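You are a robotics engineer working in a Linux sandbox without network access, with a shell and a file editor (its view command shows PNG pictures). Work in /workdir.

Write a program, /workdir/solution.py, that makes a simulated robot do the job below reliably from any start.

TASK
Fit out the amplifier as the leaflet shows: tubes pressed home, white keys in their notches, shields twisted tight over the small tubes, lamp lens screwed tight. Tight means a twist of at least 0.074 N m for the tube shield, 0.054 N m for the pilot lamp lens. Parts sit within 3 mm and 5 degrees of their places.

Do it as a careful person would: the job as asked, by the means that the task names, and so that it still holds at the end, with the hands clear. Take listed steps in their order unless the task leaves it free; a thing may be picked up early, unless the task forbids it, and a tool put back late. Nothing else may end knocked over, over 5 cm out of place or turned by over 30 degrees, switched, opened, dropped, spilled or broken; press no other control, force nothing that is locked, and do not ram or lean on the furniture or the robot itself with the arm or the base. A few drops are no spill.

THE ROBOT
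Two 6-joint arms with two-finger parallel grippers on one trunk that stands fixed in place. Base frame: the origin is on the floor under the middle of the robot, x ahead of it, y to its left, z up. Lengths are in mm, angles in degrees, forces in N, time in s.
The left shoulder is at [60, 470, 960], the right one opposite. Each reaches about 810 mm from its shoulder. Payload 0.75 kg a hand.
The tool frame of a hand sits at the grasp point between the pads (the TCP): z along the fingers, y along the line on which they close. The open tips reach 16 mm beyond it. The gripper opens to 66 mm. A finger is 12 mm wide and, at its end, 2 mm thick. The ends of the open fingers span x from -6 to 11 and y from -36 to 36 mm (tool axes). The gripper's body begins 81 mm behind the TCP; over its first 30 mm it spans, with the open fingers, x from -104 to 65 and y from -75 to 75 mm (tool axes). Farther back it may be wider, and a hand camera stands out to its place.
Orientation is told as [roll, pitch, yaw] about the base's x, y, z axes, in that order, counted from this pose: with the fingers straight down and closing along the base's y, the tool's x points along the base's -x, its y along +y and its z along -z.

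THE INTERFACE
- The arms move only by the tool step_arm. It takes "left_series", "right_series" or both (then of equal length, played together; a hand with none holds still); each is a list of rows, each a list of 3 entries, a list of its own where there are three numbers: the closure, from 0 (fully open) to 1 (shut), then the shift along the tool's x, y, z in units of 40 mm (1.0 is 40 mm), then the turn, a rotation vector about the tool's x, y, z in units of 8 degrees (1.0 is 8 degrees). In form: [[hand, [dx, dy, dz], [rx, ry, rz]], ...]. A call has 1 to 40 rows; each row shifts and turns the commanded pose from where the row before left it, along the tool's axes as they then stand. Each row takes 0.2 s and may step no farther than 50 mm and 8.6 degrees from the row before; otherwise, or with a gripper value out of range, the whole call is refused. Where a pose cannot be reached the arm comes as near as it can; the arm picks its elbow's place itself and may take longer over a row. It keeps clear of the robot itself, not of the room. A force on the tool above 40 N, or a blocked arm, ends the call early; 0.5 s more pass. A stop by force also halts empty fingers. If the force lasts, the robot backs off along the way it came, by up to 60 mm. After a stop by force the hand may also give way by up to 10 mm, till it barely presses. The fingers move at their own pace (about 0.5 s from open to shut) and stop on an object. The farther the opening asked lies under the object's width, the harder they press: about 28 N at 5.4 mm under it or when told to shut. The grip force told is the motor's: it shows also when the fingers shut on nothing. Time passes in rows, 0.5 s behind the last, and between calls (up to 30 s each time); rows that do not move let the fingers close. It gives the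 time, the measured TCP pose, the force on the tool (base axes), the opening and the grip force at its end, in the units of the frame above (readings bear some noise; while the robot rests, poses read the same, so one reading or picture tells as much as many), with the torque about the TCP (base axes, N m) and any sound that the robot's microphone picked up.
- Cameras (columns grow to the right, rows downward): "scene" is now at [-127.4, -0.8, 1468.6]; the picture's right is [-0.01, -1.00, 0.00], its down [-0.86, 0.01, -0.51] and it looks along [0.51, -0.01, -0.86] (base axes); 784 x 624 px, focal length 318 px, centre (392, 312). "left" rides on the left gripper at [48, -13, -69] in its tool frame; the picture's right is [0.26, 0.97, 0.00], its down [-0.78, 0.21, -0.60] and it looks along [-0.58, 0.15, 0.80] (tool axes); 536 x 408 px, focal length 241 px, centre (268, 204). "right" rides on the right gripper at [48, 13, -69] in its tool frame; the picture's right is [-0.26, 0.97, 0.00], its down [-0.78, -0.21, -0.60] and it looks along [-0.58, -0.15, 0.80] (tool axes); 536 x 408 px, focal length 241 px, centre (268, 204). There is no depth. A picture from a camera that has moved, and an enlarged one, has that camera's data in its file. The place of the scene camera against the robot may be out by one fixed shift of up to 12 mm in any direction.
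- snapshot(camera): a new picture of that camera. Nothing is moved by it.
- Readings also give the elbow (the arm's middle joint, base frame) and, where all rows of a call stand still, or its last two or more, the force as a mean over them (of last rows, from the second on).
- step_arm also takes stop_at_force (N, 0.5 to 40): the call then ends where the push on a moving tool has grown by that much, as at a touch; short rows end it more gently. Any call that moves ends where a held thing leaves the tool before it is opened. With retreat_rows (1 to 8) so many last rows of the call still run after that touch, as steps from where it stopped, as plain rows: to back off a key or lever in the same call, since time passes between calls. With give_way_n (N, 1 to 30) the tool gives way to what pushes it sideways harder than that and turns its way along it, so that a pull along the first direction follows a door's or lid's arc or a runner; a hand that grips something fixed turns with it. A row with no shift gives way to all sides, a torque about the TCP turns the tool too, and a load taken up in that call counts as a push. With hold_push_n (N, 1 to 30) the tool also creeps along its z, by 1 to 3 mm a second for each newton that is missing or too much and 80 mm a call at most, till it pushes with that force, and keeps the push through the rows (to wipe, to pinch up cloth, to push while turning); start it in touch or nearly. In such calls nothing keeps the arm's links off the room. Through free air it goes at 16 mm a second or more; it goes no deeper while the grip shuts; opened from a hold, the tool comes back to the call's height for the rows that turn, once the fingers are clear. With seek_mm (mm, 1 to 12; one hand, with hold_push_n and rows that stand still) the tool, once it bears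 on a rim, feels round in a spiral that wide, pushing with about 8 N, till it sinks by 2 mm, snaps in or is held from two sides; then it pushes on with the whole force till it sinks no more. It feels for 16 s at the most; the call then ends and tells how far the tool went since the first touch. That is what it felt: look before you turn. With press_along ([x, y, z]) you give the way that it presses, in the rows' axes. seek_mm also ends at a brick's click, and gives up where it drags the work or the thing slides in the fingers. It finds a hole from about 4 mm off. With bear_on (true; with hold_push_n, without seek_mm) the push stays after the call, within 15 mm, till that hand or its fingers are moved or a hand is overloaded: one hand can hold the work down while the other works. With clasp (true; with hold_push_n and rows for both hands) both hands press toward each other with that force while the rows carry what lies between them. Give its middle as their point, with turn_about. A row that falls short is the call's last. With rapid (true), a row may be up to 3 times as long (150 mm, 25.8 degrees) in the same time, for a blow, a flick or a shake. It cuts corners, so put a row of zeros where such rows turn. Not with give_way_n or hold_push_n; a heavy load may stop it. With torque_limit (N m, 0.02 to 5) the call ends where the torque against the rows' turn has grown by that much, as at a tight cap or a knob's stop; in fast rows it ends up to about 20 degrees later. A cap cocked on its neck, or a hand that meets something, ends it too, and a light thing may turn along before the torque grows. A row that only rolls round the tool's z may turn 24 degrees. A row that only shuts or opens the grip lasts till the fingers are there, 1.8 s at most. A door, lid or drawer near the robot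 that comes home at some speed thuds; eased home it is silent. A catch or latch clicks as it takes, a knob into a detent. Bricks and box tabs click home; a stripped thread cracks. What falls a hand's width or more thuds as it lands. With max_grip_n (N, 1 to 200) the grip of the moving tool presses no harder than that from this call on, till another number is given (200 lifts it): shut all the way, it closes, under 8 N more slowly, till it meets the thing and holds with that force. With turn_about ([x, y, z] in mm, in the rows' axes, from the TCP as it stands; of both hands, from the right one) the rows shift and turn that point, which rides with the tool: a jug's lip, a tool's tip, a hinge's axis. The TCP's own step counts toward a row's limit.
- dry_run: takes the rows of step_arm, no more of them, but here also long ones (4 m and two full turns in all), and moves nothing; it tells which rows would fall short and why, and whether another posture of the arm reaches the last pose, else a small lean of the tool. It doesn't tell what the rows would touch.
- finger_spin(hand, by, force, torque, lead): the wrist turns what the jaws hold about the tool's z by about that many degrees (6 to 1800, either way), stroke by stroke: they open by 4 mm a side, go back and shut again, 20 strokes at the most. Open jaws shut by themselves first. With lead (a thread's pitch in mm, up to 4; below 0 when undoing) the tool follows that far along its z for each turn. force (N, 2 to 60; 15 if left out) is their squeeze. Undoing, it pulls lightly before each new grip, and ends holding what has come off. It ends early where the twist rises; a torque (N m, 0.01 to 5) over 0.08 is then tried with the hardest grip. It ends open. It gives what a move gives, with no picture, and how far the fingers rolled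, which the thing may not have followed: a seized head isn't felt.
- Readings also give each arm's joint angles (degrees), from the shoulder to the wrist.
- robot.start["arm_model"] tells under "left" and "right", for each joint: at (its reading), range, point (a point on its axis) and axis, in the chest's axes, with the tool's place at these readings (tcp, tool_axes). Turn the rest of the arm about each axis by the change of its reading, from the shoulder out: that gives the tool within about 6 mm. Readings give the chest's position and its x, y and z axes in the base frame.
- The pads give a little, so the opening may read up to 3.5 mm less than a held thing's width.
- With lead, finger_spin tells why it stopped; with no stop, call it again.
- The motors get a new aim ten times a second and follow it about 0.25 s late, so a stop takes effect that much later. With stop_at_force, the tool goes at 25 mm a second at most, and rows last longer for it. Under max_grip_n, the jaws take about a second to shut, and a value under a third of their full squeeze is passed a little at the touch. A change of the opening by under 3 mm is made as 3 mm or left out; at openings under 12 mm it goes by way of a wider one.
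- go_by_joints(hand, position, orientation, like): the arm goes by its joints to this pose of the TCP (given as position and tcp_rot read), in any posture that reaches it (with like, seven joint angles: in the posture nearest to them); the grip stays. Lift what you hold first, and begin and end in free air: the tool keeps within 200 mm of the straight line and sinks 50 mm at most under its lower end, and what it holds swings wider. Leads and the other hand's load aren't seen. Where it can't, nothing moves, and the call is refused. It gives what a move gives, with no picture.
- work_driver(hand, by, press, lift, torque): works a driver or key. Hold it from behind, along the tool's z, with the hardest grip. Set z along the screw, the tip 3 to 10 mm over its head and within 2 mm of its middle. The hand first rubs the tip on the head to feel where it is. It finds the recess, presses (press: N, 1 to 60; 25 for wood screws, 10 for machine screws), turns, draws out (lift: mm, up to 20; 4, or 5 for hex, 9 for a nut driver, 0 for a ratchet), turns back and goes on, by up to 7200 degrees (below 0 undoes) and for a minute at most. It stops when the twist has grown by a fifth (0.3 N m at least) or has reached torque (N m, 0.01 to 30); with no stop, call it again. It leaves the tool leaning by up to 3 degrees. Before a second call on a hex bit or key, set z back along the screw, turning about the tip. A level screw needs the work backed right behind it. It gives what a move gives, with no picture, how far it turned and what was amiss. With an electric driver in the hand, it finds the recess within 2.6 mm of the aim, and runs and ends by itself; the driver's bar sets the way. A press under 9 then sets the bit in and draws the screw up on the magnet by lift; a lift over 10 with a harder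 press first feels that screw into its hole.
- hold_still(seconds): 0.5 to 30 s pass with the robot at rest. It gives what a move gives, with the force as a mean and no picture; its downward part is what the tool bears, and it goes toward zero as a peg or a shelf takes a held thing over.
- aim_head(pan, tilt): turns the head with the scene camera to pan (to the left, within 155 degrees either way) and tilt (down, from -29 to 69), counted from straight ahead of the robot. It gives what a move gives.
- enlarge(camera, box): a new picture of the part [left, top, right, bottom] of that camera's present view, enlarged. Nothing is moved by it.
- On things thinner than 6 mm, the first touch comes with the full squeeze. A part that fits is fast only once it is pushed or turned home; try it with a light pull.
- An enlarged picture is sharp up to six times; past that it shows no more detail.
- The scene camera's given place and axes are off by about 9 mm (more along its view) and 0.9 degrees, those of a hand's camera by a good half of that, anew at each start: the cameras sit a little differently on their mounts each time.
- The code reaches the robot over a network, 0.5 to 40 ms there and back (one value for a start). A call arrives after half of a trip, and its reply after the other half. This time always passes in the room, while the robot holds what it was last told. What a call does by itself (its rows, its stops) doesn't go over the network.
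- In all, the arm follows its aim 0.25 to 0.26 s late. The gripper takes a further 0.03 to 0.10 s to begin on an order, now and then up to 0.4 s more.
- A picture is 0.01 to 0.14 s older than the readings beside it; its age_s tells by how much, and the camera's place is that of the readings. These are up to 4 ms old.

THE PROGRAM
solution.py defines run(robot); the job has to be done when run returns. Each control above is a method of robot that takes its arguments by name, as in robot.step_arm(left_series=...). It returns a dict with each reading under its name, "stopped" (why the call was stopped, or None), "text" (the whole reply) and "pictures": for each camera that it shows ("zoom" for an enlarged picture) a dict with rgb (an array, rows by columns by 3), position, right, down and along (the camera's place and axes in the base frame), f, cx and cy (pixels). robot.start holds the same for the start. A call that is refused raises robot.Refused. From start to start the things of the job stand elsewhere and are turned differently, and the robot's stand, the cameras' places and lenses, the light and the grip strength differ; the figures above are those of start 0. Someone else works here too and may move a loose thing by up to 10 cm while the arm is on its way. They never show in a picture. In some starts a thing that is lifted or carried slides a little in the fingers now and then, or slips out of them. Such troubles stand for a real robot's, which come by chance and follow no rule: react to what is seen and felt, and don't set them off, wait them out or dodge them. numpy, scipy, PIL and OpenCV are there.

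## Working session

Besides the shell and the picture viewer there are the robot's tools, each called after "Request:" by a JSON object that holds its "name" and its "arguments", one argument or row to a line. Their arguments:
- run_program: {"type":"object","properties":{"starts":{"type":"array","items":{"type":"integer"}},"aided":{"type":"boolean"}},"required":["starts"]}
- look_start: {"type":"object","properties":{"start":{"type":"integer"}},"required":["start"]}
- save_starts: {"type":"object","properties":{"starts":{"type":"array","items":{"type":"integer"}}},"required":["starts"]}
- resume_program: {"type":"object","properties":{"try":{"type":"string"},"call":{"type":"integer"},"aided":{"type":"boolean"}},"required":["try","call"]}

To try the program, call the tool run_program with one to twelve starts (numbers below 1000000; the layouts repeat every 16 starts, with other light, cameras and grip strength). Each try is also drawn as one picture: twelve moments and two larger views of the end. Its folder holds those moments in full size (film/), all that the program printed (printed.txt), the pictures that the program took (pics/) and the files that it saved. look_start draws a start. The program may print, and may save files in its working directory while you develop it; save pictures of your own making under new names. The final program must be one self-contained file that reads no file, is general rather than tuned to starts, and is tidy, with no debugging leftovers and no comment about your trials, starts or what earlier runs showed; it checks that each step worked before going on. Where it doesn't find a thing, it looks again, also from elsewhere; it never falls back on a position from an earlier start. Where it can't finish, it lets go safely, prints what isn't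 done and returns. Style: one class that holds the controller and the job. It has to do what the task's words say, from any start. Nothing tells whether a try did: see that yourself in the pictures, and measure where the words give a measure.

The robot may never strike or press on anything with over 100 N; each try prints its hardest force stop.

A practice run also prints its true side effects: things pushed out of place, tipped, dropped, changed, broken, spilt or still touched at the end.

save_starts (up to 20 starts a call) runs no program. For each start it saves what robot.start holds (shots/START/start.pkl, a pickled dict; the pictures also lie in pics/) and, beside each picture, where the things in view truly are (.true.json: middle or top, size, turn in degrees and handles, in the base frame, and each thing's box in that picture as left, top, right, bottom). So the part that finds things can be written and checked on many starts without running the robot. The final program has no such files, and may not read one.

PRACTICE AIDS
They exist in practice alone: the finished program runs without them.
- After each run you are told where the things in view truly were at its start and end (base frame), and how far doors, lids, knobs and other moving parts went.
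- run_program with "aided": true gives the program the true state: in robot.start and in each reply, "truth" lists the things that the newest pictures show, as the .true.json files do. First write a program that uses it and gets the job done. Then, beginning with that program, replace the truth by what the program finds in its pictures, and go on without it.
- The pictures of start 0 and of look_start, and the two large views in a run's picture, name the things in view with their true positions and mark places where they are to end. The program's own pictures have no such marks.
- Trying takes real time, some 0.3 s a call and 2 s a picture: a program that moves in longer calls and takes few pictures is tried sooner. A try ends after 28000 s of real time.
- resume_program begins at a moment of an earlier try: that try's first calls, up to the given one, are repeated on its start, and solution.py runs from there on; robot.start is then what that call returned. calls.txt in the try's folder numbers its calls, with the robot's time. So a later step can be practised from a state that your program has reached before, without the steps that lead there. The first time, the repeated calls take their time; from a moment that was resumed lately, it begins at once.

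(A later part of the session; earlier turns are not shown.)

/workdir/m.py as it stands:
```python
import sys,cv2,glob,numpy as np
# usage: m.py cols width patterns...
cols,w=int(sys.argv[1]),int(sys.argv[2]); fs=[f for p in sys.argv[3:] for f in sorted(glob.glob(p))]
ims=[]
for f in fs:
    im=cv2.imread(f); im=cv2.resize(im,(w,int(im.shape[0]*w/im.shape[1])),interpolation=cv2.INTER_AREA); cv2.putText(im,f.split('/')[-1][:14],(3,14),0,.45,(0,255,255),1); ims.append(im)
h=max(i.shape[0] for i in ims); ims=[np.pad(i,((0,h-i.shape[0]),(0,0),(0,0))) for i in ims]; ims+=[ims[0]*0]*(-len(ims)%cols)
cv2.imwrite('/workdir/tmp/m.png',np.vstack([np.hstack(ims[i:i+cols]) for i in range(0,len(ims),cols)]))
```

Request:
{"name": "run_program", "arguments": {
  "starts": [25,17,18,20],
  "aided": true
}}

```text
start 25: the program ran to its end; ended at 24324 s after 17317 calls; force stops 1, the hardest at 40 N; side effects: none; picture: runs/036_start25/film.png
truly, at the start (base frame, mm): amplifier chassis middle [520.0, -15.0, 801.0], turned -90.0 degrees; power tube middle [524.0, 380.0, 793.0], turned -48.0 degrees; power tube middle [527.0, 313.0, 793.0], turned -143.0 degrees; rectifier tube middle [530.0, 241.0, 787.0], turned -63.0 degrees; small glass tube middle [390.0, 288.0, 750.0], turned -23.0 degrees; small glass tube middle [468.0, 309.0, 779.0], turned -88.0 degrees; small glass tube middle [418.0, 412.0, 750.0], turned 79.0 degrees; tube shield middle [591.0, -253.0, 753.0], turned -15.0 degrees; tube shield middle [478.0, -283.0, 763.0], turned 79.0 degrees; tube shield middle [443.0, -355.0, 762.0], turned -57.0 degrees; pilot lamp lens middle [487.0, -374.0, 758.0], turned 33.0 degrees; tube holder middle [500.0, 310.0, 749.0], turned -88.0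 degrees; shield board middle [505.0, -305.0, 744.0], turned -90.0 degrees
truly, at the end (base frame, mm): amplifier chassis middle [520.0, -15.0, 801.0], turned -90.0 degrees; power tube middle [513.0, 38.0, 811.0], turned 37.0 degrees; power tube middle [556.0, 43.0, 841.0], turned -90.0 degrees; rectifier tube middle [338.0, 10.0, 778.0], turned 163.0 degrees; small glass tube middle [390.0, 288.0, 750.0], turned -23.0 degrees; small glass tube middle [468.0, 309.0, 779.0], turned -88.0 degrees; small glass tube middle [418.0, 412.0, 750.0], turned 79.0 degrees; tube shield middle [591.0, -253.0, 753.0], turned -15.0 degrees; tube shield middle [478.0, -283.0, 763.0], turned 79.0 degrees; tube shield middle [443.0, -355.0, 762.0], turned -57.0 degrees; pilot lamp lens middle [480.0, -125.0, 808.0], turned -22.0 degrees
.4 -1.7] -23 F[1.4 1.  0.6] M[0.0, -0.05, -0.05] w17.1 g16.7
[17210]    stroke [-1.  -0.7 -2.3] -119 F[-0.4 -1.3 -2.9] M[0.01, -0.12, 0.18] w17.6 g18.1
[17214]   stop: step_arm stopped in row 7 (right hand): the torque grew by the amount asked; the commanded pose is now the measured one
[17214]    stroke [ 0.9 -0.   2.2] -24 F[0.9 0.9 1. ] M[-0.05, -0.02, 0.02] w17.4 g16.1
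[17223]   stop: step_arm stopped in row 7 (right hand): the torque grew by the amount asked; the commanded pose is now the measured one
[17223]    stroke [-0.4 -0.4 -2.1] -25 F[-2.1 -2.5 -0.2] M[0.16, -0.08, -0.02] w17.4 g15.8
[17235]   stop: step_arm stopped in row 7 (right hand): the torque grew by the amount asked; the commanded pose is now the measured one
[17235]    stroke [-0.6 -0.4  0.5] -23 F[-2.6 -2.6  0.1] M[0.03, -0.1, -0.01] w17.1 g15.6
[17248]   stop: step_arm stopped in row 7 (right hand): the torque grew by the amount asked; the commanded pose is now the measured one
[17248]    stroke [-0.9 -0.5 -0.9] -22 F[-2.1 -1.1  0.4] M[0.06, -0.08, -0.09] w17.1 g16.2
[17256]   turned 23057 False
Trouble: the pilot lamp lens does not get tight
[17256] recover
[17258] STATE survey  t=24249 cpu=5651
[17267] survey amp [511.2 -26.5] -0.6 [array([487., 299.]), array([ 487., -317.])]
[17267] STATE fasten pilot lamp lens t=24254 cpu=5657
[17274] height pilot lamp lens 1.0 m0.53/135 | true-est [-0.2  0.3 -0.8] tilt 0/1
[17280] tighten pilot lamp lens right 120 tilt30
[17282]   stop: step_arm stopped in row 3 (right hand): the torque grew by the amount asked; the commanded pose is now the measured one
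[17282]    stroke [ 0.  -1.  -1.4] -6 F[-1.9 -2.4  0.4] M[-0.04, -0.17, -0.04] w17.2 g15.1
[17291]   stop: step_arm stopped in row 3 (right hand): the torque grew by the amount asked; the commanded pose is now the measured one
[17291]    stroke [-0.1 -1.  -0.7] -5 F[ 0.1 -0.4  0.2] M[0.0, -0.22, -0.08] w17.1 g15.7
[17292]   turned 23069 True
[17294] STATE review left power tube t=24296 cpu=5658
[17302] height left power tube 1.3 m0.35/235 | true-est [-2.   0.1 -0.6] tilt 0/0 key-0
[17302] STATE review pilot lamp lens t=24306 cpu=5659
[17312] height pilot lamp lens 0.3 m0.50/135 | true-est [ 0.1  0.1 -0. ] tilt 0/0
[17312] STATE park  t=24318 cpu=5660
[17312] STATE park  t=24318 cpu=5660
Not done: right power tube, rectifier tube, small tube 1, small tube 2, small tube 3, tube shield 1, tube shield 2, tube shield 3
[17317] END t 24324.2 cpu 5660.170478751

start 17: the program ran to its end; ended at 8657 s after 6315 calls; force stops 0; side effects: none; picture: runs/036_start17/film.png
truly, at the start (base frame, mm): amplifier chassis middle [520.0, -65.0, 801.0], turned -90.0 degrees; power tube middle [532.0, 314.0, 793.0], turned -50.0 degrees; power tube middle [411.0, 273.0, 754.0], turned 166.0 degrees; rectifier tube middle [448.0, 124.0, 755.0], turned 80.0 degrees; small glass tube middle [581.0, 233.0, 750.0], turned -92.0 degrees; small glass tube middle [473.0, 245.0, 779.0], turned -90.0 degrees; small glass tube middle [473.0, 369.0, 750.0], turned -163.0 degrees; tube shield middle [463.0, -256.0, 759.0], turned 134.0 degrees; tube shield middle [495.0, -456.0, 759.0], turned -112.0 degrees; tube shield middle [322.0, -450.0, 754.0], turned -176.0 degrees; pilot lamp lens middle [477.0, -320.0, 758.0], turned 70.0 degrees; tube holder middle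 [505.0, 245.0, 749.0], turned -90.0 degrees; red patch lead middle [642.0, 280.0, 748.0]; red plug middle [621.0, 386.0, 751.0], turned 0.0 degrees; grey cable mat middle [680.0, 305.0, 742.0], turned -90.0 degrees; red plug middle [661.0, 386.0, 751.0], turned 0.0 degrees
truly, at the end (base frame, mm): amplifier chassis middle [515.0, -69.0, 801.0], turned -91.0 degrees; power tube middle [558.0, -125.0, 825.0], turned -84.0 degrees; power tube middle [552.0, -12.0, 841.0], turned -91.0 degrees; rectifier tube middle [267.0, 28.0, 754.0], turned -93.0 degrees; small glass tube middle [581.0, 233.0, 750.0], turned -92.0 degrees; tube shield middle [461.0, -258.0, 759.0], turned 124.0 degrees; tube shield middle [475.0, -23.0, 827.0], turned 33.0 degrees; tube shield middle [477.0, 47.0, 827.0], turned 0.0 degrees; pilot lamp lens middle [472.0, -178.0, 808.0], turned 56.0 degrees
] STATE survey  t=8512 cpu=1719
[6246] survey amp [498.1 -69.3] -1.0 [array([479., 246.]), array([ 484., -355.])]
[6246] STATE advance small tube 3 t=8512 cpu=1725
Trouble: there is no way to grasp the small tube
[6246] recover
[6246] STATE survey  t=8512 cpu=1726
[6251] survey amp [498.1 -69.3] -1.0 [array([479., 246.]), array([ 484., -355.])]
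[6251] STATE advance small tube 3 t=8512 cpu=1732
Trouble: there is no way to grasp the small tube
[6251] recover
[6251] STATE survey  t=8512 cpu=1733
[6256] survey amp [498.1 -69.3] -1.0 [array([479., 246.]), array([ 484., -355.])]
[6256] STATE advance small tube 3 t=8512 cpu=1739
Trouble: there is no way to grasp the small tube
[6256] recover
[6256] STATE survey  t=8512 cpu=1740
[6261] survey amp [498.1 -69.3] -1.0 [array([479., 246.]), array([ 484., -355.])]
[6261] STATE advance small tube 3 t=8512 cpu=1746
Trouble: there is no way to grasp the small tube
[6261] recover
[6261] STATE survey  t=8512 cpu=1747
[6266] survey amp [498.1 -69.3] -1.0 [array([479., 246.]), array([ 484., -355.])]
[6266] STATE advance small tube 3 t=8512 cpu=1753
Trouble: there is no way to grasp the small tube
[6266] recover
[6266] STATE survey  t=8512 cpu=1753
[6271] survey amp [498.1 -69.3] -1.0 [array([479., 246.]), array([ 484., -355.])]
[6271] STATE advance small tube 3 t=8512 cpu=1760
Trouble: there is no way to grasp the small tube
[6271] recover
[6271] STATE survey  t=8512 cpu=1760
[6276] survey amp [498.1 -69.3] -1.0 [array([479., 246.]), array([ 484., -355.])]
[6276] STATE advance small tube 3 t=8512 cpu=1766
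Trouble: there is no way to grasp the small tube
[6276] recover
[6276] STATE survey  t=8512 cpu=1767
[6281] survey amp [498.1 -69.3] -1.0 [array([479., 246.]), array([ 484., -355.])]
[6281] STATE review left power tube t=8512 cpu=1773
[6288] height left power tube -0.0 m0.37/235 | true-est [-2.5 -0.3  0.7] tilt 0/0 key0
[6288] STATE review tube shield 1 t=8623 cpu=1774
[6298] height tube shield 1 -1.5 m0.56/161 | true-est [-0.2  0.6  1.4] tilt 0/0
[6298] STATE review tube shield 2 t=8636 cpu=1775
[6308] height tube shield 2 -0.5 m0.52/163 | true-est [-0.9  0.1  0.4] tilt 0/0
[6308] STATE review pilot lamp lens t=8648 cpu=1776
[6312] height pilot lamp lens -0.9 m0.56/135 | true-est [-1.   0.   1.2] tilt 0/1
[6312] STATE park  t=8652 cpu=1777
[6312] STATE park  t=8652 cpu=1777
Not done: right power tube, rectifier tube, small tube 3, tube shield 3
[6315] END t 8656.6 cpu 1777.024087832

start 18: the program ran to its end; ended at 1720 s after 1179 calls; force stops 0; side effects: none; picture: runs/036_start18/film.png
truly, at the start (base frame, mm): amplifier chassis middle [520.0, -15.0, 801.0], turned -90.0 degrees; power tube middle [532.0, 363.0, 793.0], turned -50.0 degrees; power tube middle [532.0, 296.0, 793.0], turned -145.0 degrees; rectifier tube middle [531.0, 224.0, 787.0], turned -65.0 degrees; small glass tube middle [447.0, 423.0, 750.0], turned 104.0 degrees; small glass tube middle [473.0, 295.0, 779.0], turned -90.0 degrees; small glass tube middle [464.0, 177.0, 750.0], turned -96.0 degrees; tube shield middle [547.0, -315.0, 762.0], turned -108.0 degrees; tube shield middle [474.0, -269.0, 763.0], turned -141.0 degrees; tube shield middle [355.0, -186.0, 754.0], turned 141.0 degrees; pilot lamp lens middle [488.0, -208.0, 749.0], turned -52.0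 degrees; tube holder middle [505.0, 295.0, 749.0], turned -90.0 degrees; shield board middle [505.0, -305.0, 744.0], turned -90.0 degrees; red patch lead middle [642.0, 330.0, 748.0]; red plug middle [621.0, 436.0, 751.0], turned 0.0 degrees; grey cable mat middle [680.0, 355.0, 742.0], turned -90.0 degrees
truly, at the end (base frame, mm): amplifier chassis middle [520.0, -15.0, 801.0], turned -90.0 degrees; power tube middle [556.0, -15.0, 841.0], turned -86.0 degrees; power tube middle [556.0, 43.0, 841.0], turned -89.0 degrees; rectifier tube middle [556.0, -73.0, 835.0], turned -91.0 degrees; tube shield middle [480.0, -40.0, 827.0], turned 101.0 degrees; tube shield middle [480.0, 100.0, 827.0], turned 168.0 degrees; tube shield middle [480.0, 30.0, 827.0], turned 61.0 degrees; pilot lamp lens middle [480.0, -125.0, 808.0], turned -54.0 degrees

[1044]    stroke [-0.2 -0.3  1.9] -120 F[ 9.   7.5 -0.6] M[-0.08, 0.14, -0.07] w17.1 g18.0
[1048]    stroke [-1.2 -1.5  1.5] -120 F[-1.8 -0.1  0. ] M[0.1, -0.15, 0.04] w17.1 g17.4
[1058]    stroke [-3.  -2.9 -4.5] -120 F[ 3.2  3.7 -1.4] M[0.08, 0.12, 0.0] w17.1 g17.1
[1068]    stroke [-2.3 -2.4 -4.6] -120 F[10.9 11.  -0.4] M[0.05, 0.08, 0.05] w17.1 g18.9
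[1077]   turned 719 False
Trouble: the fingers missed the pilot lamp lens
[1077] recover
[1079] STATE survey  t=1573 cpu=180
[1089] survey amp [524.6 -30. ] -0.4 [array([503., 282.]), array([ 502., -320.])]
[1089] STATE fasten pilot lamp lens t=1579 cpu=186
[1096] height pilot lamp lens 1.1 m0.48/135 | true-est [-0.2  0.2  0.1] tilt 0/0
[1104] tighten pilot lamp lens right 120 tilt20
[1106]    stroke [ 0.2 -1.  -3.2] -120 F[ 6.2  6.6 -0.8] M[-0.13, 0.06, -0.05] w17.1 g15.8
[1110]    stroke [ 0.6 -0.4 -0.9] -120 F[-2.  -4.3 -8.4] M[0.09, -0.14, 0.07] w17.9 g16.5
[1114]   stop: step_arm stopped in row 20 (right hand): the torque grew by the amount asked; the commanded pose is now the measured on
[1114]    stroke [ 0.5 -0.5 -0.2] -93 F[0.6 2.3 3.4] M[-0.12, 0.02, -0.1] w17.1 g16.1
[1125]   stop: step_arm stopped in row 3 (right hand): the torque grew by the amount asked; the commanded pose is now the measured one
[1125]    stroke [ 0.1 -0.6 -2.3] -3 F[ 0.3  0.2 -1. ] M[0.07, -0.16, 0.0] w17.1 g17.4
[1126]   turned 1055 True
[1128] STATE review left power tube t=1658 cpu=188
[1136] height left power tube 1.2 m0.37/232 | true-est [-2.1 -0.2 -0.5] tilt 0/0 key1
[1136] STATE review right power tube t=1668 cpu=189
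[1144] height right power tube 0.9 m0.43/237 | true-est [-2.3 -0.3 -0.2] tilt 0/0 key4
[1144] STATE review rectifier tube t=1679 cpu=190
[1148] height rectifier tube 0.9 m0.46/204 | true-est [-2.5 -0.  -0.2] tilt 0/0 key-1
[1148] STATE review tube shield 1 t=1683 cpu=190
[1158] height tube shield 1 -0.9 m0.52/162 | true-est [-0.   0.2  0.8] tilt 0/0
[1158] STATE review tube shield 2 t=1695 cpu=191
[1162] height tube shield 2 -0.4 m0.60/163 | true-est [-0.2  0.1  0.3] tilt 0/0
[1162] STATE review tube shield 3 t=1699 cpu=192
[1172] height tube shield 3 0.5 m0.47/163 | true-est [-0.1 -0.  -0.6] tilt 0/0
[1172] STATE review pilot lamp lens t=1711 cpu=193
[1176] height pilot lamp lens 0.4 m0.51/135 | true-est [-0.   0.  -0.2] tilt 0/1
[1176] STATE park  t=1715 cpu=194
[1176] STATE park  t=1715 cpu=194
The amplifier is fitted out.
[1179] END t 1719.6 cpu 194.03782336

start 20: the program ran to its end; ended at 9175 s after 5457 calls; force stops 0; side effects: none; picture: runs/036_start20/film.png
truly, at the start (base frame, mm): amplifier chassis middle [578.0, 38.0, 801.0], turned -91.0 degrees; power tube middle [581.0, 414.0, 793.0], turned -50.0 degrees; power tube middle [582.0, 347.0, 793.0], turned -145.0 degrees; rectifier tube middle [581.0, 274.0, 787.0], turned -65.0 degrees; small glass tube middle [482.0, 372.0, 750.0], turned 96.0 degrees; small glass tube middle [484.0, 464.0, 750.0], turned 66.0 degrees; small glass tube middle [480.0, 268.0, 750.0], turned -173.0 degrees; tube shield middle [423.0, -424.0, 754.0], turned 35.0 degrees; tube shield middle [505.0, -285.0, 762.0], turned -72.0 degrees; tube shield middle [593.0, -203.0, 763.0], turned 2.0 degrees; pilot lamp lens middle [517.0, -182.0, 758.0], turned 158.0 degrees; shield board middle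 [552.0, -255.0, 744.0], turned -88.0 degrees
truly, at the end (base frame, mm): amplifier chassis middle [577.0, 38.0, 801.0], turned -91.0 degrees; power tube middle [613.0, 37.0, 841.0], turned -90.0 degrees; power tube middle [615.0, 95.0, 841.0], turned -90.0 degrees; rectifier tube middle [612.0, -21.0, 835.0], turned -91.0 degrees; small glass tube middle [475.0, 371.0, 751.0], turned -174.0 degrees; small glass tube middle [480.0, 268.0, 750.0], turned -173.0 degrees; tube shield middle [540.0, 153.0, 827.0], turned -76.0 degrees; tube shield middle [505.0, -285.0, 762.0], turned -72.0 degrees; tube shield middle [593.0, -203.0, 763.0], turned 2.0 degrees; pilot lamp lens middle [535.0, -71.0, 808.0], turned 170.0 degrees
ommanded pose is now the measured one
[5343]    stroke [ 0.3 -1.2  1.1] -34 F[-0.1  0.6 -0.4] M[0.1, -0.16, -0.03] w17.1 g17.2
[5353]   stop: step_arm stopped in row 9 (right hand): the torque grew by the amount asked; the commanded pose is now the measured one
[5353]    stroke [ 0.2 -1.6 -1.8] -32 F[-0.8 -0.2  0.2] M[0.09, -0.18, 0.0] w17.1 g16.8
[5364]    stroke [0.3 0.1 2.1] -110 F[ -7.8 -10.1  -3.3] M[0.08, -0.12, 0.13] w17.6 g18.1
[5369]   stop: step_arm stopped in row 9 (right hand): the torque grew by the amount asked; the commanded pose is now the measured one
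[5369]    stroke [0.1 0.6 3.2] -35 F[-2.7 -0.8  0.5] M[0.14, -0.18, 0.04] w17.1 g17.5
[5378]   turned 23876 False
Trouble: the pilot lamp lens does not get tight
[5378] recover
[5380] STATE survey  t=9063 cpu=976
[5388] survey amp [581.4  43.1] -0.5 [array([549., 351.]), array([ 548., -250.])]
[5388] STATE fasten pilot lamp lens t=9067 cpu=982
[5393] height pilot lamp lens 0.9 m0.51/135 | true-est [-0.   0.7 -0.6] tilt 0/1
[5399] tighten pilot lamp lens right 110 tilt30
[5401]    stroke [ 0.3 -0.2  1.3] -110 F[-4.6 -7.2 -4.8] M[0.05, -0.12, 0.07] w17.6 g17.5
[5405]   stop: step_arm stopped in row 9 (right hand): the torque grew by the amount asked; the commanded pose is now the measured one
[5405]    stroke [0.2 1.3 2.8] -34 F[-0.8 -0.9  0.5] M[0.12, -0.21, 0.03] w17.1 g17.0
[5415]   stop: step_arm stopped in row 3 (right hand): the torque grew by the amount asked; the commanded pose is now the measured one
[5415]    stroke [ 0.3 -2.5 -2.3] -3 F[-3.6 -1.3 -0.4] M[-0.02, -0.11, -0.05] w18.2 g16.6
[5416]   turned 24023 True
[5418] STATE review left power tube t=9127 cpu=983
[5426] height left power tube 0.9 m0.35/235 | true-est [-1.2 -0.3 -0.2] tilt 0/1 key1
[5426] STATE review right power tube t=9136 cpu=984
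[5430] height right power tube 0.4 m0.37/232 | true-est [-2.5 -0.3  0.3] tilt 0/0 key1
[5430] STATE review rectifier tube t=9140 cpu=985
[5438] height rectifier tube 1.3 m0.47/204 | true-est [-2.  -0.5 -0.6] tilt 0/1 key0
[5438] STATE review tube shield 1 t=9151 cpu=986
[5446] height tube shield 1 -0.8 m0.52/164 | true-est [ 1.  -0.4  0.7] tilt 0/0
[5446] STATE review pilot lamp lens t=9161 cpu=987
[5454] height pilot lamp lens -0.6 m0.53/135 | true-est [-0.1  0.2  0.9] tilt 0/1
[5454] STATE park  t=9171 cpu=988
[5454] STATE park  t=9171 cpu=988
Not done: small tube 2, small tube 3, tube shield 2, tube shield 3
[5457] END t 9175.4 cpu 988.219568059
```

```bash
cd /workdir; du -sh runs; df -h . | tail -1; for s in 25 17 18 20; do echo == $s; grep -h "^Trouble" runs/036_start$s/printed.txt | sort | uniq -c | sort -rn | head -8; done; grep -v "STATE" runs/036_start25/printed.txt | cut -c1-170 | sed -n 8,60p
```

```text
4.3G	runs
/dev/vda        252G  6.0G   76G   8% /
== 25
    207 Trouble: no free way for the arm
     37 Trouble: the pilot lamp lens does not get tight
      3 Trouble: the fingers met something on their way down
      1 Trouble: the right power tube is not on its seat
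== 17
     42 Trouble: there is no way to grasp the small tube
     26 Trouble: there is no way to grasp the power tube
     20 Trouble: the fingers met something on their way down
     11 Trouble: no free way for the arm
     10 Trouble: the pilot lamp lens does not get tight
      8 Trouble: a place is out of the cameras' reach
      2 Trouble: the rectifier is no longer where it was
      1 Trouble: the right power tube is not on its seat
== 18
      1 Trouble: the tube shield 2 does not get tight
      1 Trouble: the tube shield 1 does not get tight
      1 Trouble: the fingers missed the pilot lamp lens
      1 Trouble: the fingers met something on their way down
      1 Trouble: no free way for the arm
== 20
     84 Trouble: there is no way to grasp the small tube
     22 Trouble: the pilot lamp lens does not get tight
      4 Trouble: the fingers met something on their way down
      2 Trouble: the fingers missed the pilot lamp lens
[144] inspect [576. 216. 782.] small tube m0.17 5 [586.  224.4 764.4] tilt34 REJECT 
[153] inspect [368. 279. 767.] small tube m0.40 94 [377.9 276.6 748.8] tilt92  | true-est [0.4 1.2 1.2] tilt 90/92
[153] take power tube left cost 1/2 beta30 camv slack14 -> seat
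[161]   follow m0.52/138 [0.2 0.2 0.4] | true-est [-2.   1.4  1. ] tilt 0/1 key-2
[163]   follow m0.32/258 [-0.2 -0.9  0.1] | true-est [-1.8  2.3  0.9] tilt 0/2 key-2
[168]   took F[5.7 0.1 0. ] M[-0.02, 0.18, -0.06] w27.4 g32.7 [-0.2  0.4 -0.7 -0.   0.2 -0.1]
[174]   hold 23 25 24 31 [-0.2  0.7 -0.3 -0.2  0.4 -2.7] | true-est [-2.4  1.   1.3] tilt 3/1 key1
[174]   learn left m0.66 n262 [-0.4  0.4  0.2  0.  -0.1  0.2]
[176]   hold 46 56 56 31 [ 0.5 -0.1 -0.   0.  -1.   0.3] | true-est [-2.5 -0.1  1.1] tilt 2/1 key1
[176]   learn left m0.67 n249 [ 0.1 -0.1  0.5  0.1  0.2  0.1]
[178]    p0 [ 0.7 -0.6  4.7 -0.1 -0.  -0.2] F[-6.6  5.2 -1.2] M[-0.07, -0.05, 0.06] w27.4 g32.6
[179]    p8 [ 0.2 -0.1  0.5  0.3  0.4 -0.2] F[-7.8  6.4  9.2] M[-0.04, 0.0, 0.04] w27.4 g32.5
[180]   heard: snap
[180]    p15 [ 0.4 -0.5 -0.   0.2  0.4 -0.2] F[-2.1  2.5 16.4] M[0.25, 0.01, 0.19] w27.4 g32.9
[181]    p0 [ 0.3 -0.9 -0.2  0.2  0.4 -0.3] F[ 3.4 -2.8 -1.1] M[0.13, -0.02, 0.07] w27.4 g32.6
[183] take power tube left cost 3/7 beta40 camv slack14 -> seat
[191]   follow m0.50/103 [-0.1  0.1 -0. ] | true-est [-1.7 -1.2 -0. ] tilt 0/0 key-132
[193]   follow m0.45/236 [-0.2 -0.  -0.3] | true-est [-1.5 -1.1  0.2] tilt 0/1 key-132
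[203]   took F[ 3.8 -2.2 -0.5] M[0.06, 0.1, 0.04] w27.4 g33.0 [-0.4  1.2  0.1  0.3  0.2 -0.1]
[211]   hold 29 31 30 -27 [-0.1  0.5  0.1  0.4 -0.1 -0. ] | true-est [1.7 1.4 1. ] tilt 1/1 key-131
[211]   learn left m0.63 n92 None
[213]   hold 44 45 45 -26 [-0.1  0.2  0.1  0.1  0.  -0. ] | true-est [1.3 2.  0.5] tilt 1/0 key-131
[213]   learn left m0.57 n178 [ 0.1  0.2 -0.3  0.2  0.3  0.1]
[218]    p0 [ 0.4 -0.7  4.  -0.1 -0.3 -0.1] F[ 6.4 -4.6  3.7] M[0.07, 0.07, -0.03] w27.4 g33.4
[219]    p8 [ 0.6 -0.7  4.1 -0.4 -0.8 -0.1] F[ 8.3 -7.5 13.4] M[0.09, -0.13, -0.12] w27.4 g33.3
[220]    p6 [-1.2  0.5  4.2 -0.2 -1.2  2.5] F[12.  -9.3  1.5] M[-0.15, -0.05, -0.08] w27.4 g33.3
[221]    p6 [-1.6  1.9  4.2 -0.1 -1.5  5.2] F[ 7.7 -6.8  0.9] M[-0.16, -0.16, -0.04] w27.4 g32.9
[222]    p6 [-1.3  2.5  4.3 -0.1 -1.3 -3.9] F[-4.7  3.5  7.7] M[-0.03, -0.16, 0.11] w27.4 g33.1
[223]    p6 [-1.   2.9  4.5 -0.1 -1.5 -7.1] F[-4.4  3.6  6.5] M[-0.09, -0.21, 0.1] w27.4 g33.1
[224]    p6 [-2.7  4.5  4.2  0.6 -1.6  7.5] F[11.1 -9.7 -0.3] M[-0.09, -0.09, -0.07] w27.4 g33.3
[225]    p6 [ -1.3   5.7   4.6   0.4  -1.8 -10.7] F[-7.9  6.1  7.5] M[-0.03, -0.22, 0.13] w27.4 g32.8
[229]   hold 9 47 38 -31 [ 2.6 -6.1  0.2 -5.9 -2.4  0. ] | true-est [1.2 2.4 1.5] tilt 5/5 key-130
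[229]   learn left m0.64 n171 [ 0.6  0.4  0.1 -0.1  0.1  0.2]
[231]   hold 47 50 51 -28 [-0.2  0.2  0.6 -0.2  0.1  0. ] | true-est [1.  1.6 0. ] tilt 0/0 key-130
[231]   learn left m0.59 n197 [ 0.1  0.3 -0.1 -0.   0.2  0.2]
[238]    p0 [ 2.4 -2.2 10.1 -0.8 -0.7 -0.1] F[ 3.  -3.3  4.9] M[0.02, 0.01, 0.0] w27.4 g32.6
[239]    p8 [ 1.5 -0.5  9.8 -0.7 -0.7  0.1] F[ 9.3 -7.2  3.6] M[0.03, 0.05, -0.06] w27.4 g32.6
[240]   seek 18 [ 1.4 -2.4  3.1 -2.1 -2.1  0.5]
[241]    p6 [ 1.3 -1.3  3.  -1.9 -2.4  3.8] F[ 7.7 -9.6  9.1] M[0.02, 0.05, -0.05] w27.4 g32.5
[242]    p6 [ 1.2 -1.2  3.3 -1.9 -2.7  7. ] F[ 7.7 -9.   9.1] M[-0.05, 0.05, -0.08] w27.4 g33.3
[243]    p6 [ 0.6 -1.9  2.9 -2.6 -2.8 -1.5] F[-1.2 -1.4 16.9] M[0.05, -0.17, 0.09] w27.4 g33.4
[244]    p6 [ 0.4 -2.3  3.1 -3.3 -3.  -4. ] F[-6.2  2.3 14.2] M[-0.15, -0.35, 0.14] w27.4 g32.9
[245]    p6 [ 1.4 -1.6  3.1 -3.2 -3.7 11.3] F[ 8.1 -8.1  8.7] M[-0.06, 0.0, -0.08] w27.4 g33.1
[246]    p6 [ 0.1 -3.2  2.7 -3.9 -3.4 -6. ] F[-2.3  1.4 13.8] M[-0.08, -0.27, 0.12] w27.6 g33.2
[247]    p15 [ 0.3 -5.4  1.9 -4.7 -3.9 -5.8] F[ 6.8 -9.9 28.3] M[0.17, -0.14, -0.02] w27.7 g32.6
[248]    p22 [-0.4 -7.3  0.6 -5.3 -4.5 -5.7] F[ 10.9 -10.4  34.7] M[0.0, 0.01, -0.16] w28.1 g33.0
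[249]   stop: step_arm stopped in row 2 (left hand): the force on the tool passed its limit at 40 N (the readings are from after the 
[249]    p29 [-0.2 -6.4 -4.2 -5.3 -4.7 -5.6] F[-2.   0.7 -0.2] M[0.09, -0.05, 0.03] w28.0 g33.0
[262] height right power tube None m0.15/228 | true-est [-0.5 58.8  5.3] tilt 0/1 key1
Trouble: the right power tube is not on its seat
[262] recover
[271] survey amp [511.2 -26.5] -0.6 [array([488., 299.]), array([ 487., -317.])]
[281] inspect [543. -27. 840.] power tube m0.19 18 [532.5  -4.1 844.7] tilt27 REJECT 
```

```bash
cd /workdir && for s in 25 17 18 20; do ls -l --time-style=full-iso runs/036_start$s/state_0.pkl runs/036_start$s/printed.txt | awk '{print $7,$9}'; done; grep -v "STATE" runs/036_start25/printed.txt | cut -c1-170 | sed -n '1,7p;61,76p'; python m.py 1 1072 'runs/036_start25/o01[0-4]*_inspect.jpg'; ls runs/036_start25/o01[0-4]*_inspect.jpg
```

```text
16:20:55.666793572 runs/036_start25/printed.txt
09:41:32.212976707 runs/036_start25/state_0.pkl
12:04:55.804822765 runs/036_start17/printed.txt
09:41:31.554432746 runs/036_start17/state_0.pkl
10:10:47.068799317 runs/036_start18/printed.txt
09:41:31.946145076 runs/036_start18/state_0.pkl
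12:06:15.662500219 runs/036_start20/printed.txt
09:41:32.161621050 runs/036_start20/state_0.pkl
[12] survey amp [511.2 -26.5] -0.6 [array([488., 299.]), array([ 487., -317.])]
[79] survey amp [511.2 -26.5] -0.6 [array([488., 299.]), array([ 487., -317.])]
[88] inspect [516. 300. 793.] power tube m0.36 93 [517.3 299.8 791.6] tilt0  key 128 True | true-est [-1.8  1.6  1.4] tilt 0/0 key-2
[100] inspect [519. 230. 787.] rectifier m0.48 133 [519.8 230.  786.3] tilt0  key -154 True | true-est [-2.  -0.5  0.7] tilt 0/0 key0
[109] inspect [513. 369. 793.] power tube m0.51 167 [515.  369.6 793.1] tilt0  key -7 True | true-est [-1.8 -1.1 -0.1] tilt 0/0 key-132
[121] inspect [456. 298. 779.] small tube m0.45 89 [457.4 297.9 778.9] tilt0  | true-est [-0.9  0.2  0.1] tilt 0/0
[130] inspect [407. 401. 751.] small tube m0.33 66 [408.1 401.6 749.8] tilt89  | true-est [-0.6 -0.   0.2] tilt 90/89
[291] survey amp [511.2 -26.5] -0.6 [array([488., 299.]), array([ 487., -317.])]
[304] inspect [576. 216. 783.] power tube m0.07 -27 [547.8 238.3 790. ] tilt21 REJECT 
[313] inspect [387. 379. 783.] power tube m0.21 25 [408.3 391.7 768.3] tilt0 REJECT 
[327] inspect [ 609. -336.  760.] power tube m0.17 12 [ 623.  -346.1  750.2] tilt80 REJECT 
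[336] inspect [ 611. -413.  756.] power tube m0.18 16 [ 622.5 -415.4  749.5] tilt92 REJECT 
[356] inspect [540. 141. 765.] power tube m0.11 -10 [561.  135.1 788.2] tilt26 REJECT 
[372] inspect [471. 133. 760.] power tube m0.18 9 [504.  108.7 838.3] tilt38 REJECT 
[387] inspect [428. 371. 791.] power tube m0.17 8 [406.9 384.4 747.1] tilt116 REJECT 
[405] inspect [454. 136. 785.] power tube m0.24 22 [460.  134.7 778.9] tilt27 REJECT 
[414] inspect [498. 195. 793.] power tube m0.12 -12 [472.7 176.1 786.9] tilt28 REJECT 
[434] inspect [466. 290. 759.] power tube m0.19 10 [451.  304.9 792.5] tilt16 REJECT 
[471] inspect [495. 195. 785.] power tube m0.50 74 [518.5 230.  781.9] tilt0  key -47 False | true-est [ -19.8 -204.4   29.1] tilt 92/0 key-4
[471] take power tube left cost 3/15 beta30 camv slack14 -> stand
[481]   follow m0.52/85 [-0.3 -0.1 -0.6] | true-est [ -19.5 -204.3   29.7] tilt 92/0 key-4
[483]   follow m0.44/105 [1.7 0.8 0.4] | true-est [ -21.1 -205.1   29.3] tilt 92/0 key-4
[492]   took F[ 0.9 -1.3  0. ] M[-0.07, 0.03, 0.02] w30.2 g32.9 [ 0.7  1.2 -1.7  0.2 -0.5 -0.2]
runs/036_start25/o0100_inspect.jpg
runs/036_start25/o0109_inspect.jpg
runs/036_start25/o0121_inspect.jpg
runs/036_start25/o0130_inspect.jpg
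runs/036_start25/o0144_inspect.jpg
```

```bash
cd /workdir && grep -v "STATE\|follow\|  hold\|  learn\|took" runs/036_start18/printed.txt | cut -c1-150 | grep -v "^\[[0-9]*\]    p" | head -100
```

```text
[12] survey amp [524.6 -30. ] -0.4 [array([505., 280.]), array([ 502., -320.])]
[78] survey amp [524.6 -30. ] -0.4 [array([505., 280.]), array([ 502., -320.])]
[88] inspect [534. 210. 787.] rectifier m0.47 130 [533.9 209.7 786. ] tilt0  key -156 True | true-est [-2.8 -0.8  1. ] tilt 0/0 key0
[97] inspect [533. 279. 793.] power tube m0.49 159 [534.4 280.  792.3] tilt0  key 124 True | true-est [-1.8  0.9  0.7] tilt 0/0 key0
[106] inspect [533. 349. 793.] power tube m0.52 163 [535.3 350.2 792.1] tilt0  key -134 True | true-est [-2.3 -2.3  0.9] tilt 0/0 key-7
[117] inspect [624. 271. 764.] small tube m0.23 22 [609.6 296.  752.5] tilt4 REJECT 
[126] inspect [474. 280. 779.] small tube m0.48 101 [474.6 280.7 777.9] tilt0  | true-est [-1.  -0.4  1.1] tilt 0/0
[139] inspect [627. 246. 761.] small tube m0.23 25 [605.1 272.  770.5] tilt0 REJECT 
[153] inspect [464. 163. 751.] small tube m0.31 60 [464.5 162.7 749.7] tilt90  | true-est [-0.7 -0.3  0.3] tilt 90/90
[162] inspect [437. 405. 752.] small tube m0.41 101 [449.8 408.7 749. ] tilt90  | true-est [-1.3 -0.2  1. ] tilt 90/90
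[162] take power tube left cost 0/2 beta30 camv slack14 -> seat
[187]   heard: snap
[190] take power tube left cost 1/3 beta50 camv slack14 -> seat
[220]   heard: snap
[223] take rectifier left cost 2/10 beta60 camv slack14 -> seat
[254]   heard: snap
[257] take small tube left cost 0/0 beta10 camv slack14 -> seat
[281]   heard: snap
[284] take small tube left cost 11/11 beta50 camv slack9 -> seat
[313]   heard: snap
[316] drag small tube left cost 23 [-43.5 -11.6   0. ] from [464.5 162.7 749.7]
[339] inspect [420. 151. 750.] small tube m0.16 5 [444.2 163.8 744.9] tilt90 REJECT 
[347] survey amp [524.6 -30. ] -0.4 [array([503., 282.]), array([ 502., -320.])]
[360] inspect [458. 157. 751.] small tube m0.26 43 [459.4 159.9 750.1] tilt88 REJECT 
[372] inspect [ 598. -456.  754.] small tube m0.26 43 [ 604.3 -445.9  750.3] tilt90 REJECT 
[381] inspect [ 597. -424.  751.] small tube m0.27 45 [ 605.5 -436.6  745.9] tilt91 REJECT 
[390] inspect [ 594. -384.  753.] small tube m0.26 42 [ 604.2 -413.8  744.7] tilt89 REJECT 
[409] inspect [460. 162. 753.] small tube m0.33 69 [459.9 160.4 750.3] tilt90  | true-est [-0.1 -0.1  0.7] tilt 90/90
[409] drag small tube left cost 12 [-29.   -7.8   0. ] from [459.9 160.4 750.3]
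[430] inspect [431. 152. 750.] small tube m0.31 59 [448.9 150.4 749.8] tilt88  | true-est [-0.2  0.   1.2] tilt 90/88
[430] take small tube left cost 10/10 beta70 camv slack9 -> seat
[465]   heard: snap
[479] survey amp [524.6 -30. ] -0.4 [array([503., 282.]), array([ 502., -320.])]
[489] inspect [ 543. -329.  763.] shield m0.57 128 [ 543.6 -329.5  764. ] tilt91  | true-est [-0.  -0.6 -2. ] tilt 91/91
[498] inspect [ 470. -283.  763.] shield m0.64 152 [ 470.9 -283.8  764.5] tilt90  | true-est [-0.1  0.1 -1.5] tilt 90/90
[504] REFUSED go_by_joints it found no way there; nothing moved
[507] REFUSED go_by_joints it found no way there; nothing moved
[510] REFUSED go_by_joints it found no way there; nothing moved
Trouble: no free way for the arm
[511] recover
[522] survey amp [524.6 -30. ] -0.4 [array([503., 282.]), array([ 502., -320.])]
[527] survey amp [524.6 -30. ] -0.4 [array([503., 282.]), array([ 502., -320.])]
[537] inspect [ 353. -199.  754.] shield m0.55 110 [ 353.  -198.5  753. ] tilt86  | true-est [-0.5 -1.4  1. ] tilt 90/86
[549] inspect [ 485. -223.  749.] lens m0.52 99 [ 485.5 -222.9  749.8] tilt0  | true-est [-0.2  0.1 -0.8] tilt 0/0
[549] take shield right cost 2/6 beta70 cam^ slack14 -> seat
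[602] height tube shield 1 -0.0 m0.52/164 | true-est [ 0.  -0.   0.9] tilt 0/0
[611] tighten tube shield 1 left 120 tilt10
[613]    stroke [ 0.2 -0.3 -0.5] -119 F[-3.8  2.6 -0.3] M[0.02, 0.04, 0.16] w25.8 g16.7
[617]    stroke [ 0.3 -0.1 -0.5] -119 F[1.9 0.1 1.3] M[0.2, 0.22, 0.14] w25.8 g15.7
[621]   stop: step_arm stopped in row 3 (left hand): the torque grew by the amount asked; the commanded pose is now the measured one
[621]    stroke [-0.3 -0.6 -0. ] -2 F[-5.3  5.  -0.4] M[-0.09, -0.09, -0.03] w25.8 g17.7
[633]    stroke [-0.1 -0.3 -0.9] -119 F[0.4 1.3 0.3] M[0.12, 0.27, 0.12] w25.8 g17.0
[637]    stroke [-0.2 -0.7 -0.2] -119 F[ 1.   0.7 -0.4] M[0.14, 0.28, 0.12] w25.8 g16.9
[641]   stop: step_arm stopped in row 2 (left hand): the torque grew by the amount asked; the commanded pose is now the measured one
[641]    stroke [-0.4 -0.9 -0.4] -1 F[-4.   4.5  0.7] M[-0.11, -0.09, 0.0] w25.8 g17.5
[649]   turned 478 False
Trouble: the tube shield 1 does not get tight
[649] recover
[662] survey amp [524.6 -30. ] -0.4 [array([503., 282.]), array([ 502., -320.])]
[669] height tube shield 1 -0.1 m0.52/164 | true-est [0.  0.2 0. ] tilt 0/0
Trouble: the fingers met something on their way down
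[681] recover
[692] survey amp [524.6 -30. ] -0.4 [array([503., 282.]), array([ 502., -320.])]
[699] height tube shield 1 -0.9 m0.55/164 | true-est [0.1 0.3 0.8] tilt 0/1
[709] tighten tube shield 1 left 120 tilt20
[711]    stroke [-0.6 -0.6 -2.6] -119 F[-2.5  2.  -0.1] M[-0.13, 0.0, 0.17] w25.8 g15.9
[716]   stop: step_arm stopped in row 2 (left hand): the torque grew by the amount asked; the commanded pose is now the measured one
[716]    stroke [-0.8 -1.1 -1.2] -1 F[-3.5  3.8  0. ] M[-0.1, -0.11, -0.05] w25.8 g16.9
[726]   stop: step_arm stopped in row 2 (left hand): the torque grew by the amount asked; the commanded pose is now the measured one
[726]    stroke [ 0.2 -0.3 -0.5] -1 F[-3.2  3.1  0.2] M[-0.09, -0.12, -0.05] w25.8 g17.4
[727]   turned 600 True
[729] take shield right cost 2/3 beta70 camv slack14 -> seat
[783] height tube shield 2 0.3 m0.60/163 | true-est [-0.2  0.4  0.6] tilt 0/0
[791] tighten tube shield 2 left 120 tilt30
[793]    stroke [-1.6 -0.5 -3. ] -119 F[-7.3  6.6 -2.3] M[-0.07, -0.06, 0.21] w25.8 g16.9
[797]   stop: step_arm stopped in row 3 (left hand): the torque grew by the amount asked; the commanded pose is now the measured one
[797]    stroke [-1.  -0.6 -2.4] -2 F[-2.3  4.1 -0.3] M[-0.16, -0.06, -0.08] w26.2 g17.9
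[807]    stroke [-0.7 -0.5  1.7] -119 F[-9.8  6.2 -2.3] M[-0.11, -0.06, 0.3] w25.8 g16.0
[811]   stop: step_arm stopped in row 14 (left hand): the torque grew by the amount asked; the commanded pose is now the measured one
[811]    stroke [ 0.3 -0.5  3.5] -58 F[-0.4  0.8  0.7] M[-0.01, 0.17, -0.09] w25.8 g17.0
[825]    stroke [-0.8 -0.6 -0.3] -120 F[-4.1  3.2 -1.3] M[0.06, 0.1, 0.13] w25.8 g16.9
[829]   stop: step_arm stopped in row 3 (left hand): the torque grew by the amount asked; the commanded pose is now the measured one
[829]    stroke [-0.4 -0.6 -0.6] -2 F[-3.1  4.8 -0.1] M[-0.1, -0.08, -0.15] w26.2 g17.0
[837]   turned 421 False
Trouble: the tube shield 2 does not get tight
[837] recover
[848] survey amp [524.6 -30. ] -0.4 [array([503., 282.]), array([ 502., -320.])]
[853] height tube shield 2 0.0 m0.60/163 | true-est [-0.2  0.2 -0.1] tilt 0/0
[863] tighten tube shield 2 left 120 tilt30
[865]   stop: step_arm stopped in row 3 (left hand): the torque grew by the amount asked; the commanded pose is now the measured one
[865]    stroke [-0.5 -0.4  0.3] -2 F[-3.1  4.1  0.3] M[-0.13, -0.03, -0.16] w26.2 g17.9
[876]    stroke [-1.6 -0.5 -5.4] -119 F[-0.2  0.9 -6.3] M[0.07, 0.01, 0.19] w25.8 g16.8
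[880]    stroke [-0.7 -0.5 -0.5] -119 F[ 0.8 -0.8 -0.9] M[0.05, 0.11, 0.08] w25.8 g16.7
[885]   stop: step_arm stopped in row 8 (left hand): the torque grew by the amount asked; the commanded pose is now the measured one
[885]    stroke [ 0.8 -0.3  0.7] -29 F[0.1 1.2 0.3] M[-0.16, -0.13, 0.02] w25.8 g16.9
[896]   stop: step_arm stopped in row 3 (left hand): the torque grew by the amount asked; the commanded pose is now the measured one
[896]    stroke [-0.3 -0.4  1.3] -2 F[-2.5  5.5  0. ] M[-0.09, -0.08, -0.11] w26.2 g17.3
[897]   turned 693 True
[899] take shield right cost 4/6 beta90 camv slack14 -> seat
[942] height tube shield 3 0.9 m0.58/164 | true-est [-0.4  0.1 -0. ] tilt 0/0
```

```bash
cd /workdir && cat > lg.sh <<'E'
#!/bin/bash
# usage: lg.sh run from to  (brief log) ; V=1 for all lines
f=runs/$1/printed.txt
if [ -z "$V" ]; then flt='STATE\|  follow\|  hold\|  learn\|  took\|\]    p\|  stroke\|survey amp\|recover\|torque grew\|heard: snap\|^$'; else flt='STATE\|^$\|torque grew'; fi
grep -v "$flt" $f | awk -v a=${2:-0} -v b=${3:-99999} '{ if (match($0,/^\[[0-9]+\]/)) n=substr($0,2,RLENGTH-2)+0; if (n>=a && n<=b) print }' | sed 's/| true-est/|/; s/  */ /g; s/\[ /[/g' | cut -c1-${W:-140}
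E
chmod +x lg.sh; ./lg.sh 036_start17 0 640; echo; ./lg.sh 036_start20 0 600
```

```text
[85] inspect [423. 122. 757.] rectifier m0.38 119 [425.3 123.4 755.7] tilt94 | [-0.4 0.3 -0.7] tilt 92/94
[99] inspect [507. 314. 793.] power tube m0.40 112 [510.3 315.2 792. ] tilt0 key -140 True | [-2. -1.2 1. ] tilt 0/0 key0
[107] inspect [388. 271. 757.] power tube m0.37 126 [390.3 273.2 755.8] tilt92 | [-2.9 -0.6 -1.8] tilt 92/92
[115] inspect [450. 245. 779.] small tube m0.46 95 [450.5 244.6 778.8] tilt0 | [-1. 0.2 0.2] tilt 0/0
[128] inspect [604. 243. 760.] small tube m0.19 15 [573.1 262.6 776.5] tilt33 REJECT 
[140] inspect [604. 212. 760.] small tube m0.21 17 [625.5 231.2 766.7] tilt31 REJECT 
[149] inspect [400. 115. 785.] small tube m0.26 21 [420.9 125.2 776.5] tilt0 REJECT 
[158] inspect [370. 277. 783.] small tube m0.28 19 [380. 259.4 760.3] tilt87 REJECT 
[166] inspect [433. 359. 767.] small tube m0.32 68 [450.4 368.7 750.3] tilt90 | [-1.3 0.1 -0.3] tilt 90/90
[174] inspect [363. 255. 784.] small tube m0.28 20 [389.6 286.9 760.9] tilt0 REJECT 
[188] inspect [607. -444. 757.] small tube m0.23 32 [591.4 -458.9 742.1] tilt87 REJECT 
[206] inspect [565. 182. 783.] small tube m0.22 22 [589.6 200.1 776.8] tilt33 REJECT 
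[217] inspect [602. 316. 761.] small tube m0.17 7 [587.4 344.8 746.6] tilt88 REJECT 
[232] inspect [387. 128. 767.] small tube m0.21 11 [410.1 139.5 762.7] tilt24 REJECT 
[246] inspect [467. 378. 768.] small tube m0.55 48 [454.1 368.7 742.8] tilt85 | [-4.9 0.1 7.2] tilt 90/85
[246] take power tube left cost 2/4 beta50 camv slack14 -> seat
[282] take power tube left cost 8/20 beta50 camv slack9 -> stand
[323] inspect [313. -1. 783.] power tube m0.50 161 [311.3 -5.4 784.8] tilt0 key 48 True | [2. 2.7 -0.8] tilt 0/0 key-0
[323] take power tube left cost 0/12 beta10 camv slack14 -> stand
[357] inspect [313. 2. 784.] power tube m0.43 133 [311.7 1.7 783.9] tilt0 key 179 True | [-2.4 -1.3 0.1] tilt 0/0 key1
[357] take power tube right cost 0/0 beta30 camv slack14 -> seat
[388] drag rectifier left cost 11 [-80. 0. 0.] from [425.3 123.4 755.7]
[413] REFUSED go_by_joints it found no way there; nothing moved
[416] REFUSED go_by_joints it found no way there; nothing moved
[419] REFUSED go_by_joints it found no way there; nothing moved
Trouble: no free way for the arm
[444] inspect [346. 123. 756.] rectifier m0.38 127 [346.8 124.2 755.7] tilt93 | [0.1 0.3 -0.7] tilt 92/93
[444] take rectifier left cost 3/16 beta70 camv slack14 -> stand
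[479] inspect [312. 1. 785.] rectifier m0.22 37 [276.4 22.8 760.6] tilt78 REJECT 
[501] inspect [593. 218. 772.] rectifier m0.17 11 [607.9 213.7 746.9] tilt97 REJECT 
[512] inspect [604. 243. 760.] rectifier m0.16 6 [612.1 266.8 772.7] tilt0 REJECT 
[521] inspect [609. 356. 759.] rectifier m0.25 41 [642.9 376.4 776.1] tilt18 REJECT 
[530] inspect [606. 323. 758.] rectifier m0.17 7 [611.1 336. 775.3] tilt7 REJECT 
[543] inspect [418. 92. 777.] rectifier m0.14 -2 [445.7 97.8 785.5] tilt26 REJECT 
[556] inspect [413. 214. 778.] rectifier m0.27 22 [447.1 243.9 758.5] tilt0 REJECT 
[566] inspect [423. 227. 756.] rectifier m0.17 5 [454.3 243.4 785.8] tilt18 REJECT 
[585] inspect [605. 241. 779.] rectifier m0.29 53 [599.8 221.5 784. ] tilt31 REJECT 
[597] inspect [601. 232. 779.] rectifier m0.34 72 [607.9 221.7 766.5] tilt31 key 65 True | [-363.6 -194.6 -12.5] tilt 92/31 key112
[597] take rectifier left cost 0/13 beta40 camv slack14 -> stand
Trouble: the rectifier is no longer where it was
[634] inspect [590. 217. 773.] rectifier m0.26 43 [597.7 206.8 766.1] tilt35 REJECT 

[82] inspect [578. 350. 793.] power tube m0.46 147 [579.7 350. 793. ] tilt0 key 124 True | [-2.8 2.2 -0. ] tilt 0/0 key1
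[91] inspect [572. 278. 794.] rectifier m0.50 146 [579.7 280.2 787.4] tilt0 key -155 True | [-3.2 -1. -0.4] tilt 0/0 key0
[101] inspect [577. 420. 793.] power tube m0.49 159 [579.8 420.1 792.9] tilt0 key -140 True | [-4.5 -0.9 0.1] tilt 0/0 key1
[112] inspect [673. 347. 759.] small tube m0.23 22 [705.3 375.8 772. ] tilt36 REJECT 
[126] inspect [672. 317. 760.] small tube m0.23 21 [652.2 345.8 760.6] tilt29 REJECT 
[137] inspect [463. 455. 767.] small tube m0.41 100 [480.2 468.9 750.6] tilt88 | [-2.3 -0.5 -0.6] tilt 90/88
[149] inspect [484. -307. 783.] small tube m0.18 9 [492.8 -307.9 773.5] tilt20 REJECT 
[160] inspect [473. 387. 756.] small tube m0.39 86 [478.8 376.8 750.4] tilt90 | [-2.1 -0.4 -0.4] tilt 90/90
[173] inspect [670. 415. 759.] small tube m0.18 9 [646. 381.7 766.9] tilt15 REJECT 
[186] inspect [483. -168. 785.] small tube m0.17 5 [498.2 -184. 754.7] tilt114 REJECT 
[203] inspect [639. 283. 784.] small tube m0.15 1 [674.3 292.5 741.5] tilt85 REJECT 
[220] inspect [636. -205. 783.] small tube m0.22 27 [672.6 -214.9 741.2] tilt79 REJECT 
[229] inspect [653. -376. 752.] small tube m0.25 38 [659.5 -363.5 748.9] tilt96 REJECT 
[247] inspect [474. 273. 752.] small tube m0.29 55 [475.6 273.7 748.9] tilt91 REJECT 
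[256] inspect [469. 373. 767.] small tube m0.22 14 [482.3 362.8 763.6] tilt11 REJECT 
[268] inspect [468. 454. 768.] small tube m0.29 28 [479.6 470.4 763.1] tilt0 REJECT 
[276] inspect [470. 383. 766.] small tube m0.38 19 [478.6 375.4 745. ] tilt95 | [-1.9 1. 5. ] tilt 90/95
[276] take power tube left cost 1/2 beta30 camv slack14 -> seat
[311] take power tube left cost 0/2 beta50 camv slack14 -> seat
[341] take rectifier left cost 3/8 beta60 camv slack14 -> seat
[371] take small tube left cost 10/10 beta70 camv slack14 -> seat
[417] stop: step_arm stopped in row 2 (left hand): it sank and bears again, or is held from two sides; the commanded pose is now th
[417] seek 6 [6.6 0.6 1.5 -0.2 -0.2 -0. ]
Trouble: there is no way to grasp the small tube
Trouble: there is no way to grasp the small tube
Trouble: there is no way to grasp the small tube
Trouble: there is no way to grasp the small tube
Trouble: there is no way to grasp the small tube
Trouble: there is no way to grasp the small tube
Trouble: there is no way to grasp the small tube
Trouble: there is no way to grasp the small tube
Trouble: there is no way to grasp the small tube
Trouble: there is no way to grasp the small tube
Trouble: there is no way to grasp the small tube
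Trouble: there is no way to grasp the small tube
Trouble: there is no way to grasp the small tube
Trouble: there is no way to grasp the small tube
Trouble: there is no way to grasp the small tube
Trouble: there is no way to grasp the small tube
Trouble: there is no way to grasp the small tube
Trouble: there is no way to grasp the small tube
Trouble: there is no way to grasp the small tube
Trouble: there is no way to grasp the small tube
Trouble: there is no way to grasp the small tube
Trouble: there is no way to grasp the small tube
Trouble: there is no way to grasp the small tube
Trouble: there is no way to grasp the small tube
Trouble: there is no way to grasp the small tube
Trouble: there is no way to grasp the small tube
Trouble: there is no way to grasp the small tube
Trouble: there is no way to grasp the small tube
[583] inspect [504. -280. 763.] shield m0.64 115 [506.4 -281.5 762.1] tilt91 | [-1.4 1.1 -0.1] tilt 91/91
[591] inspect [423. -420. 754.] shield m0.51 100 [425.3 -422.4 752.2] tilt89 | [-1.1 2.3 1.8] tilt 90/89
```

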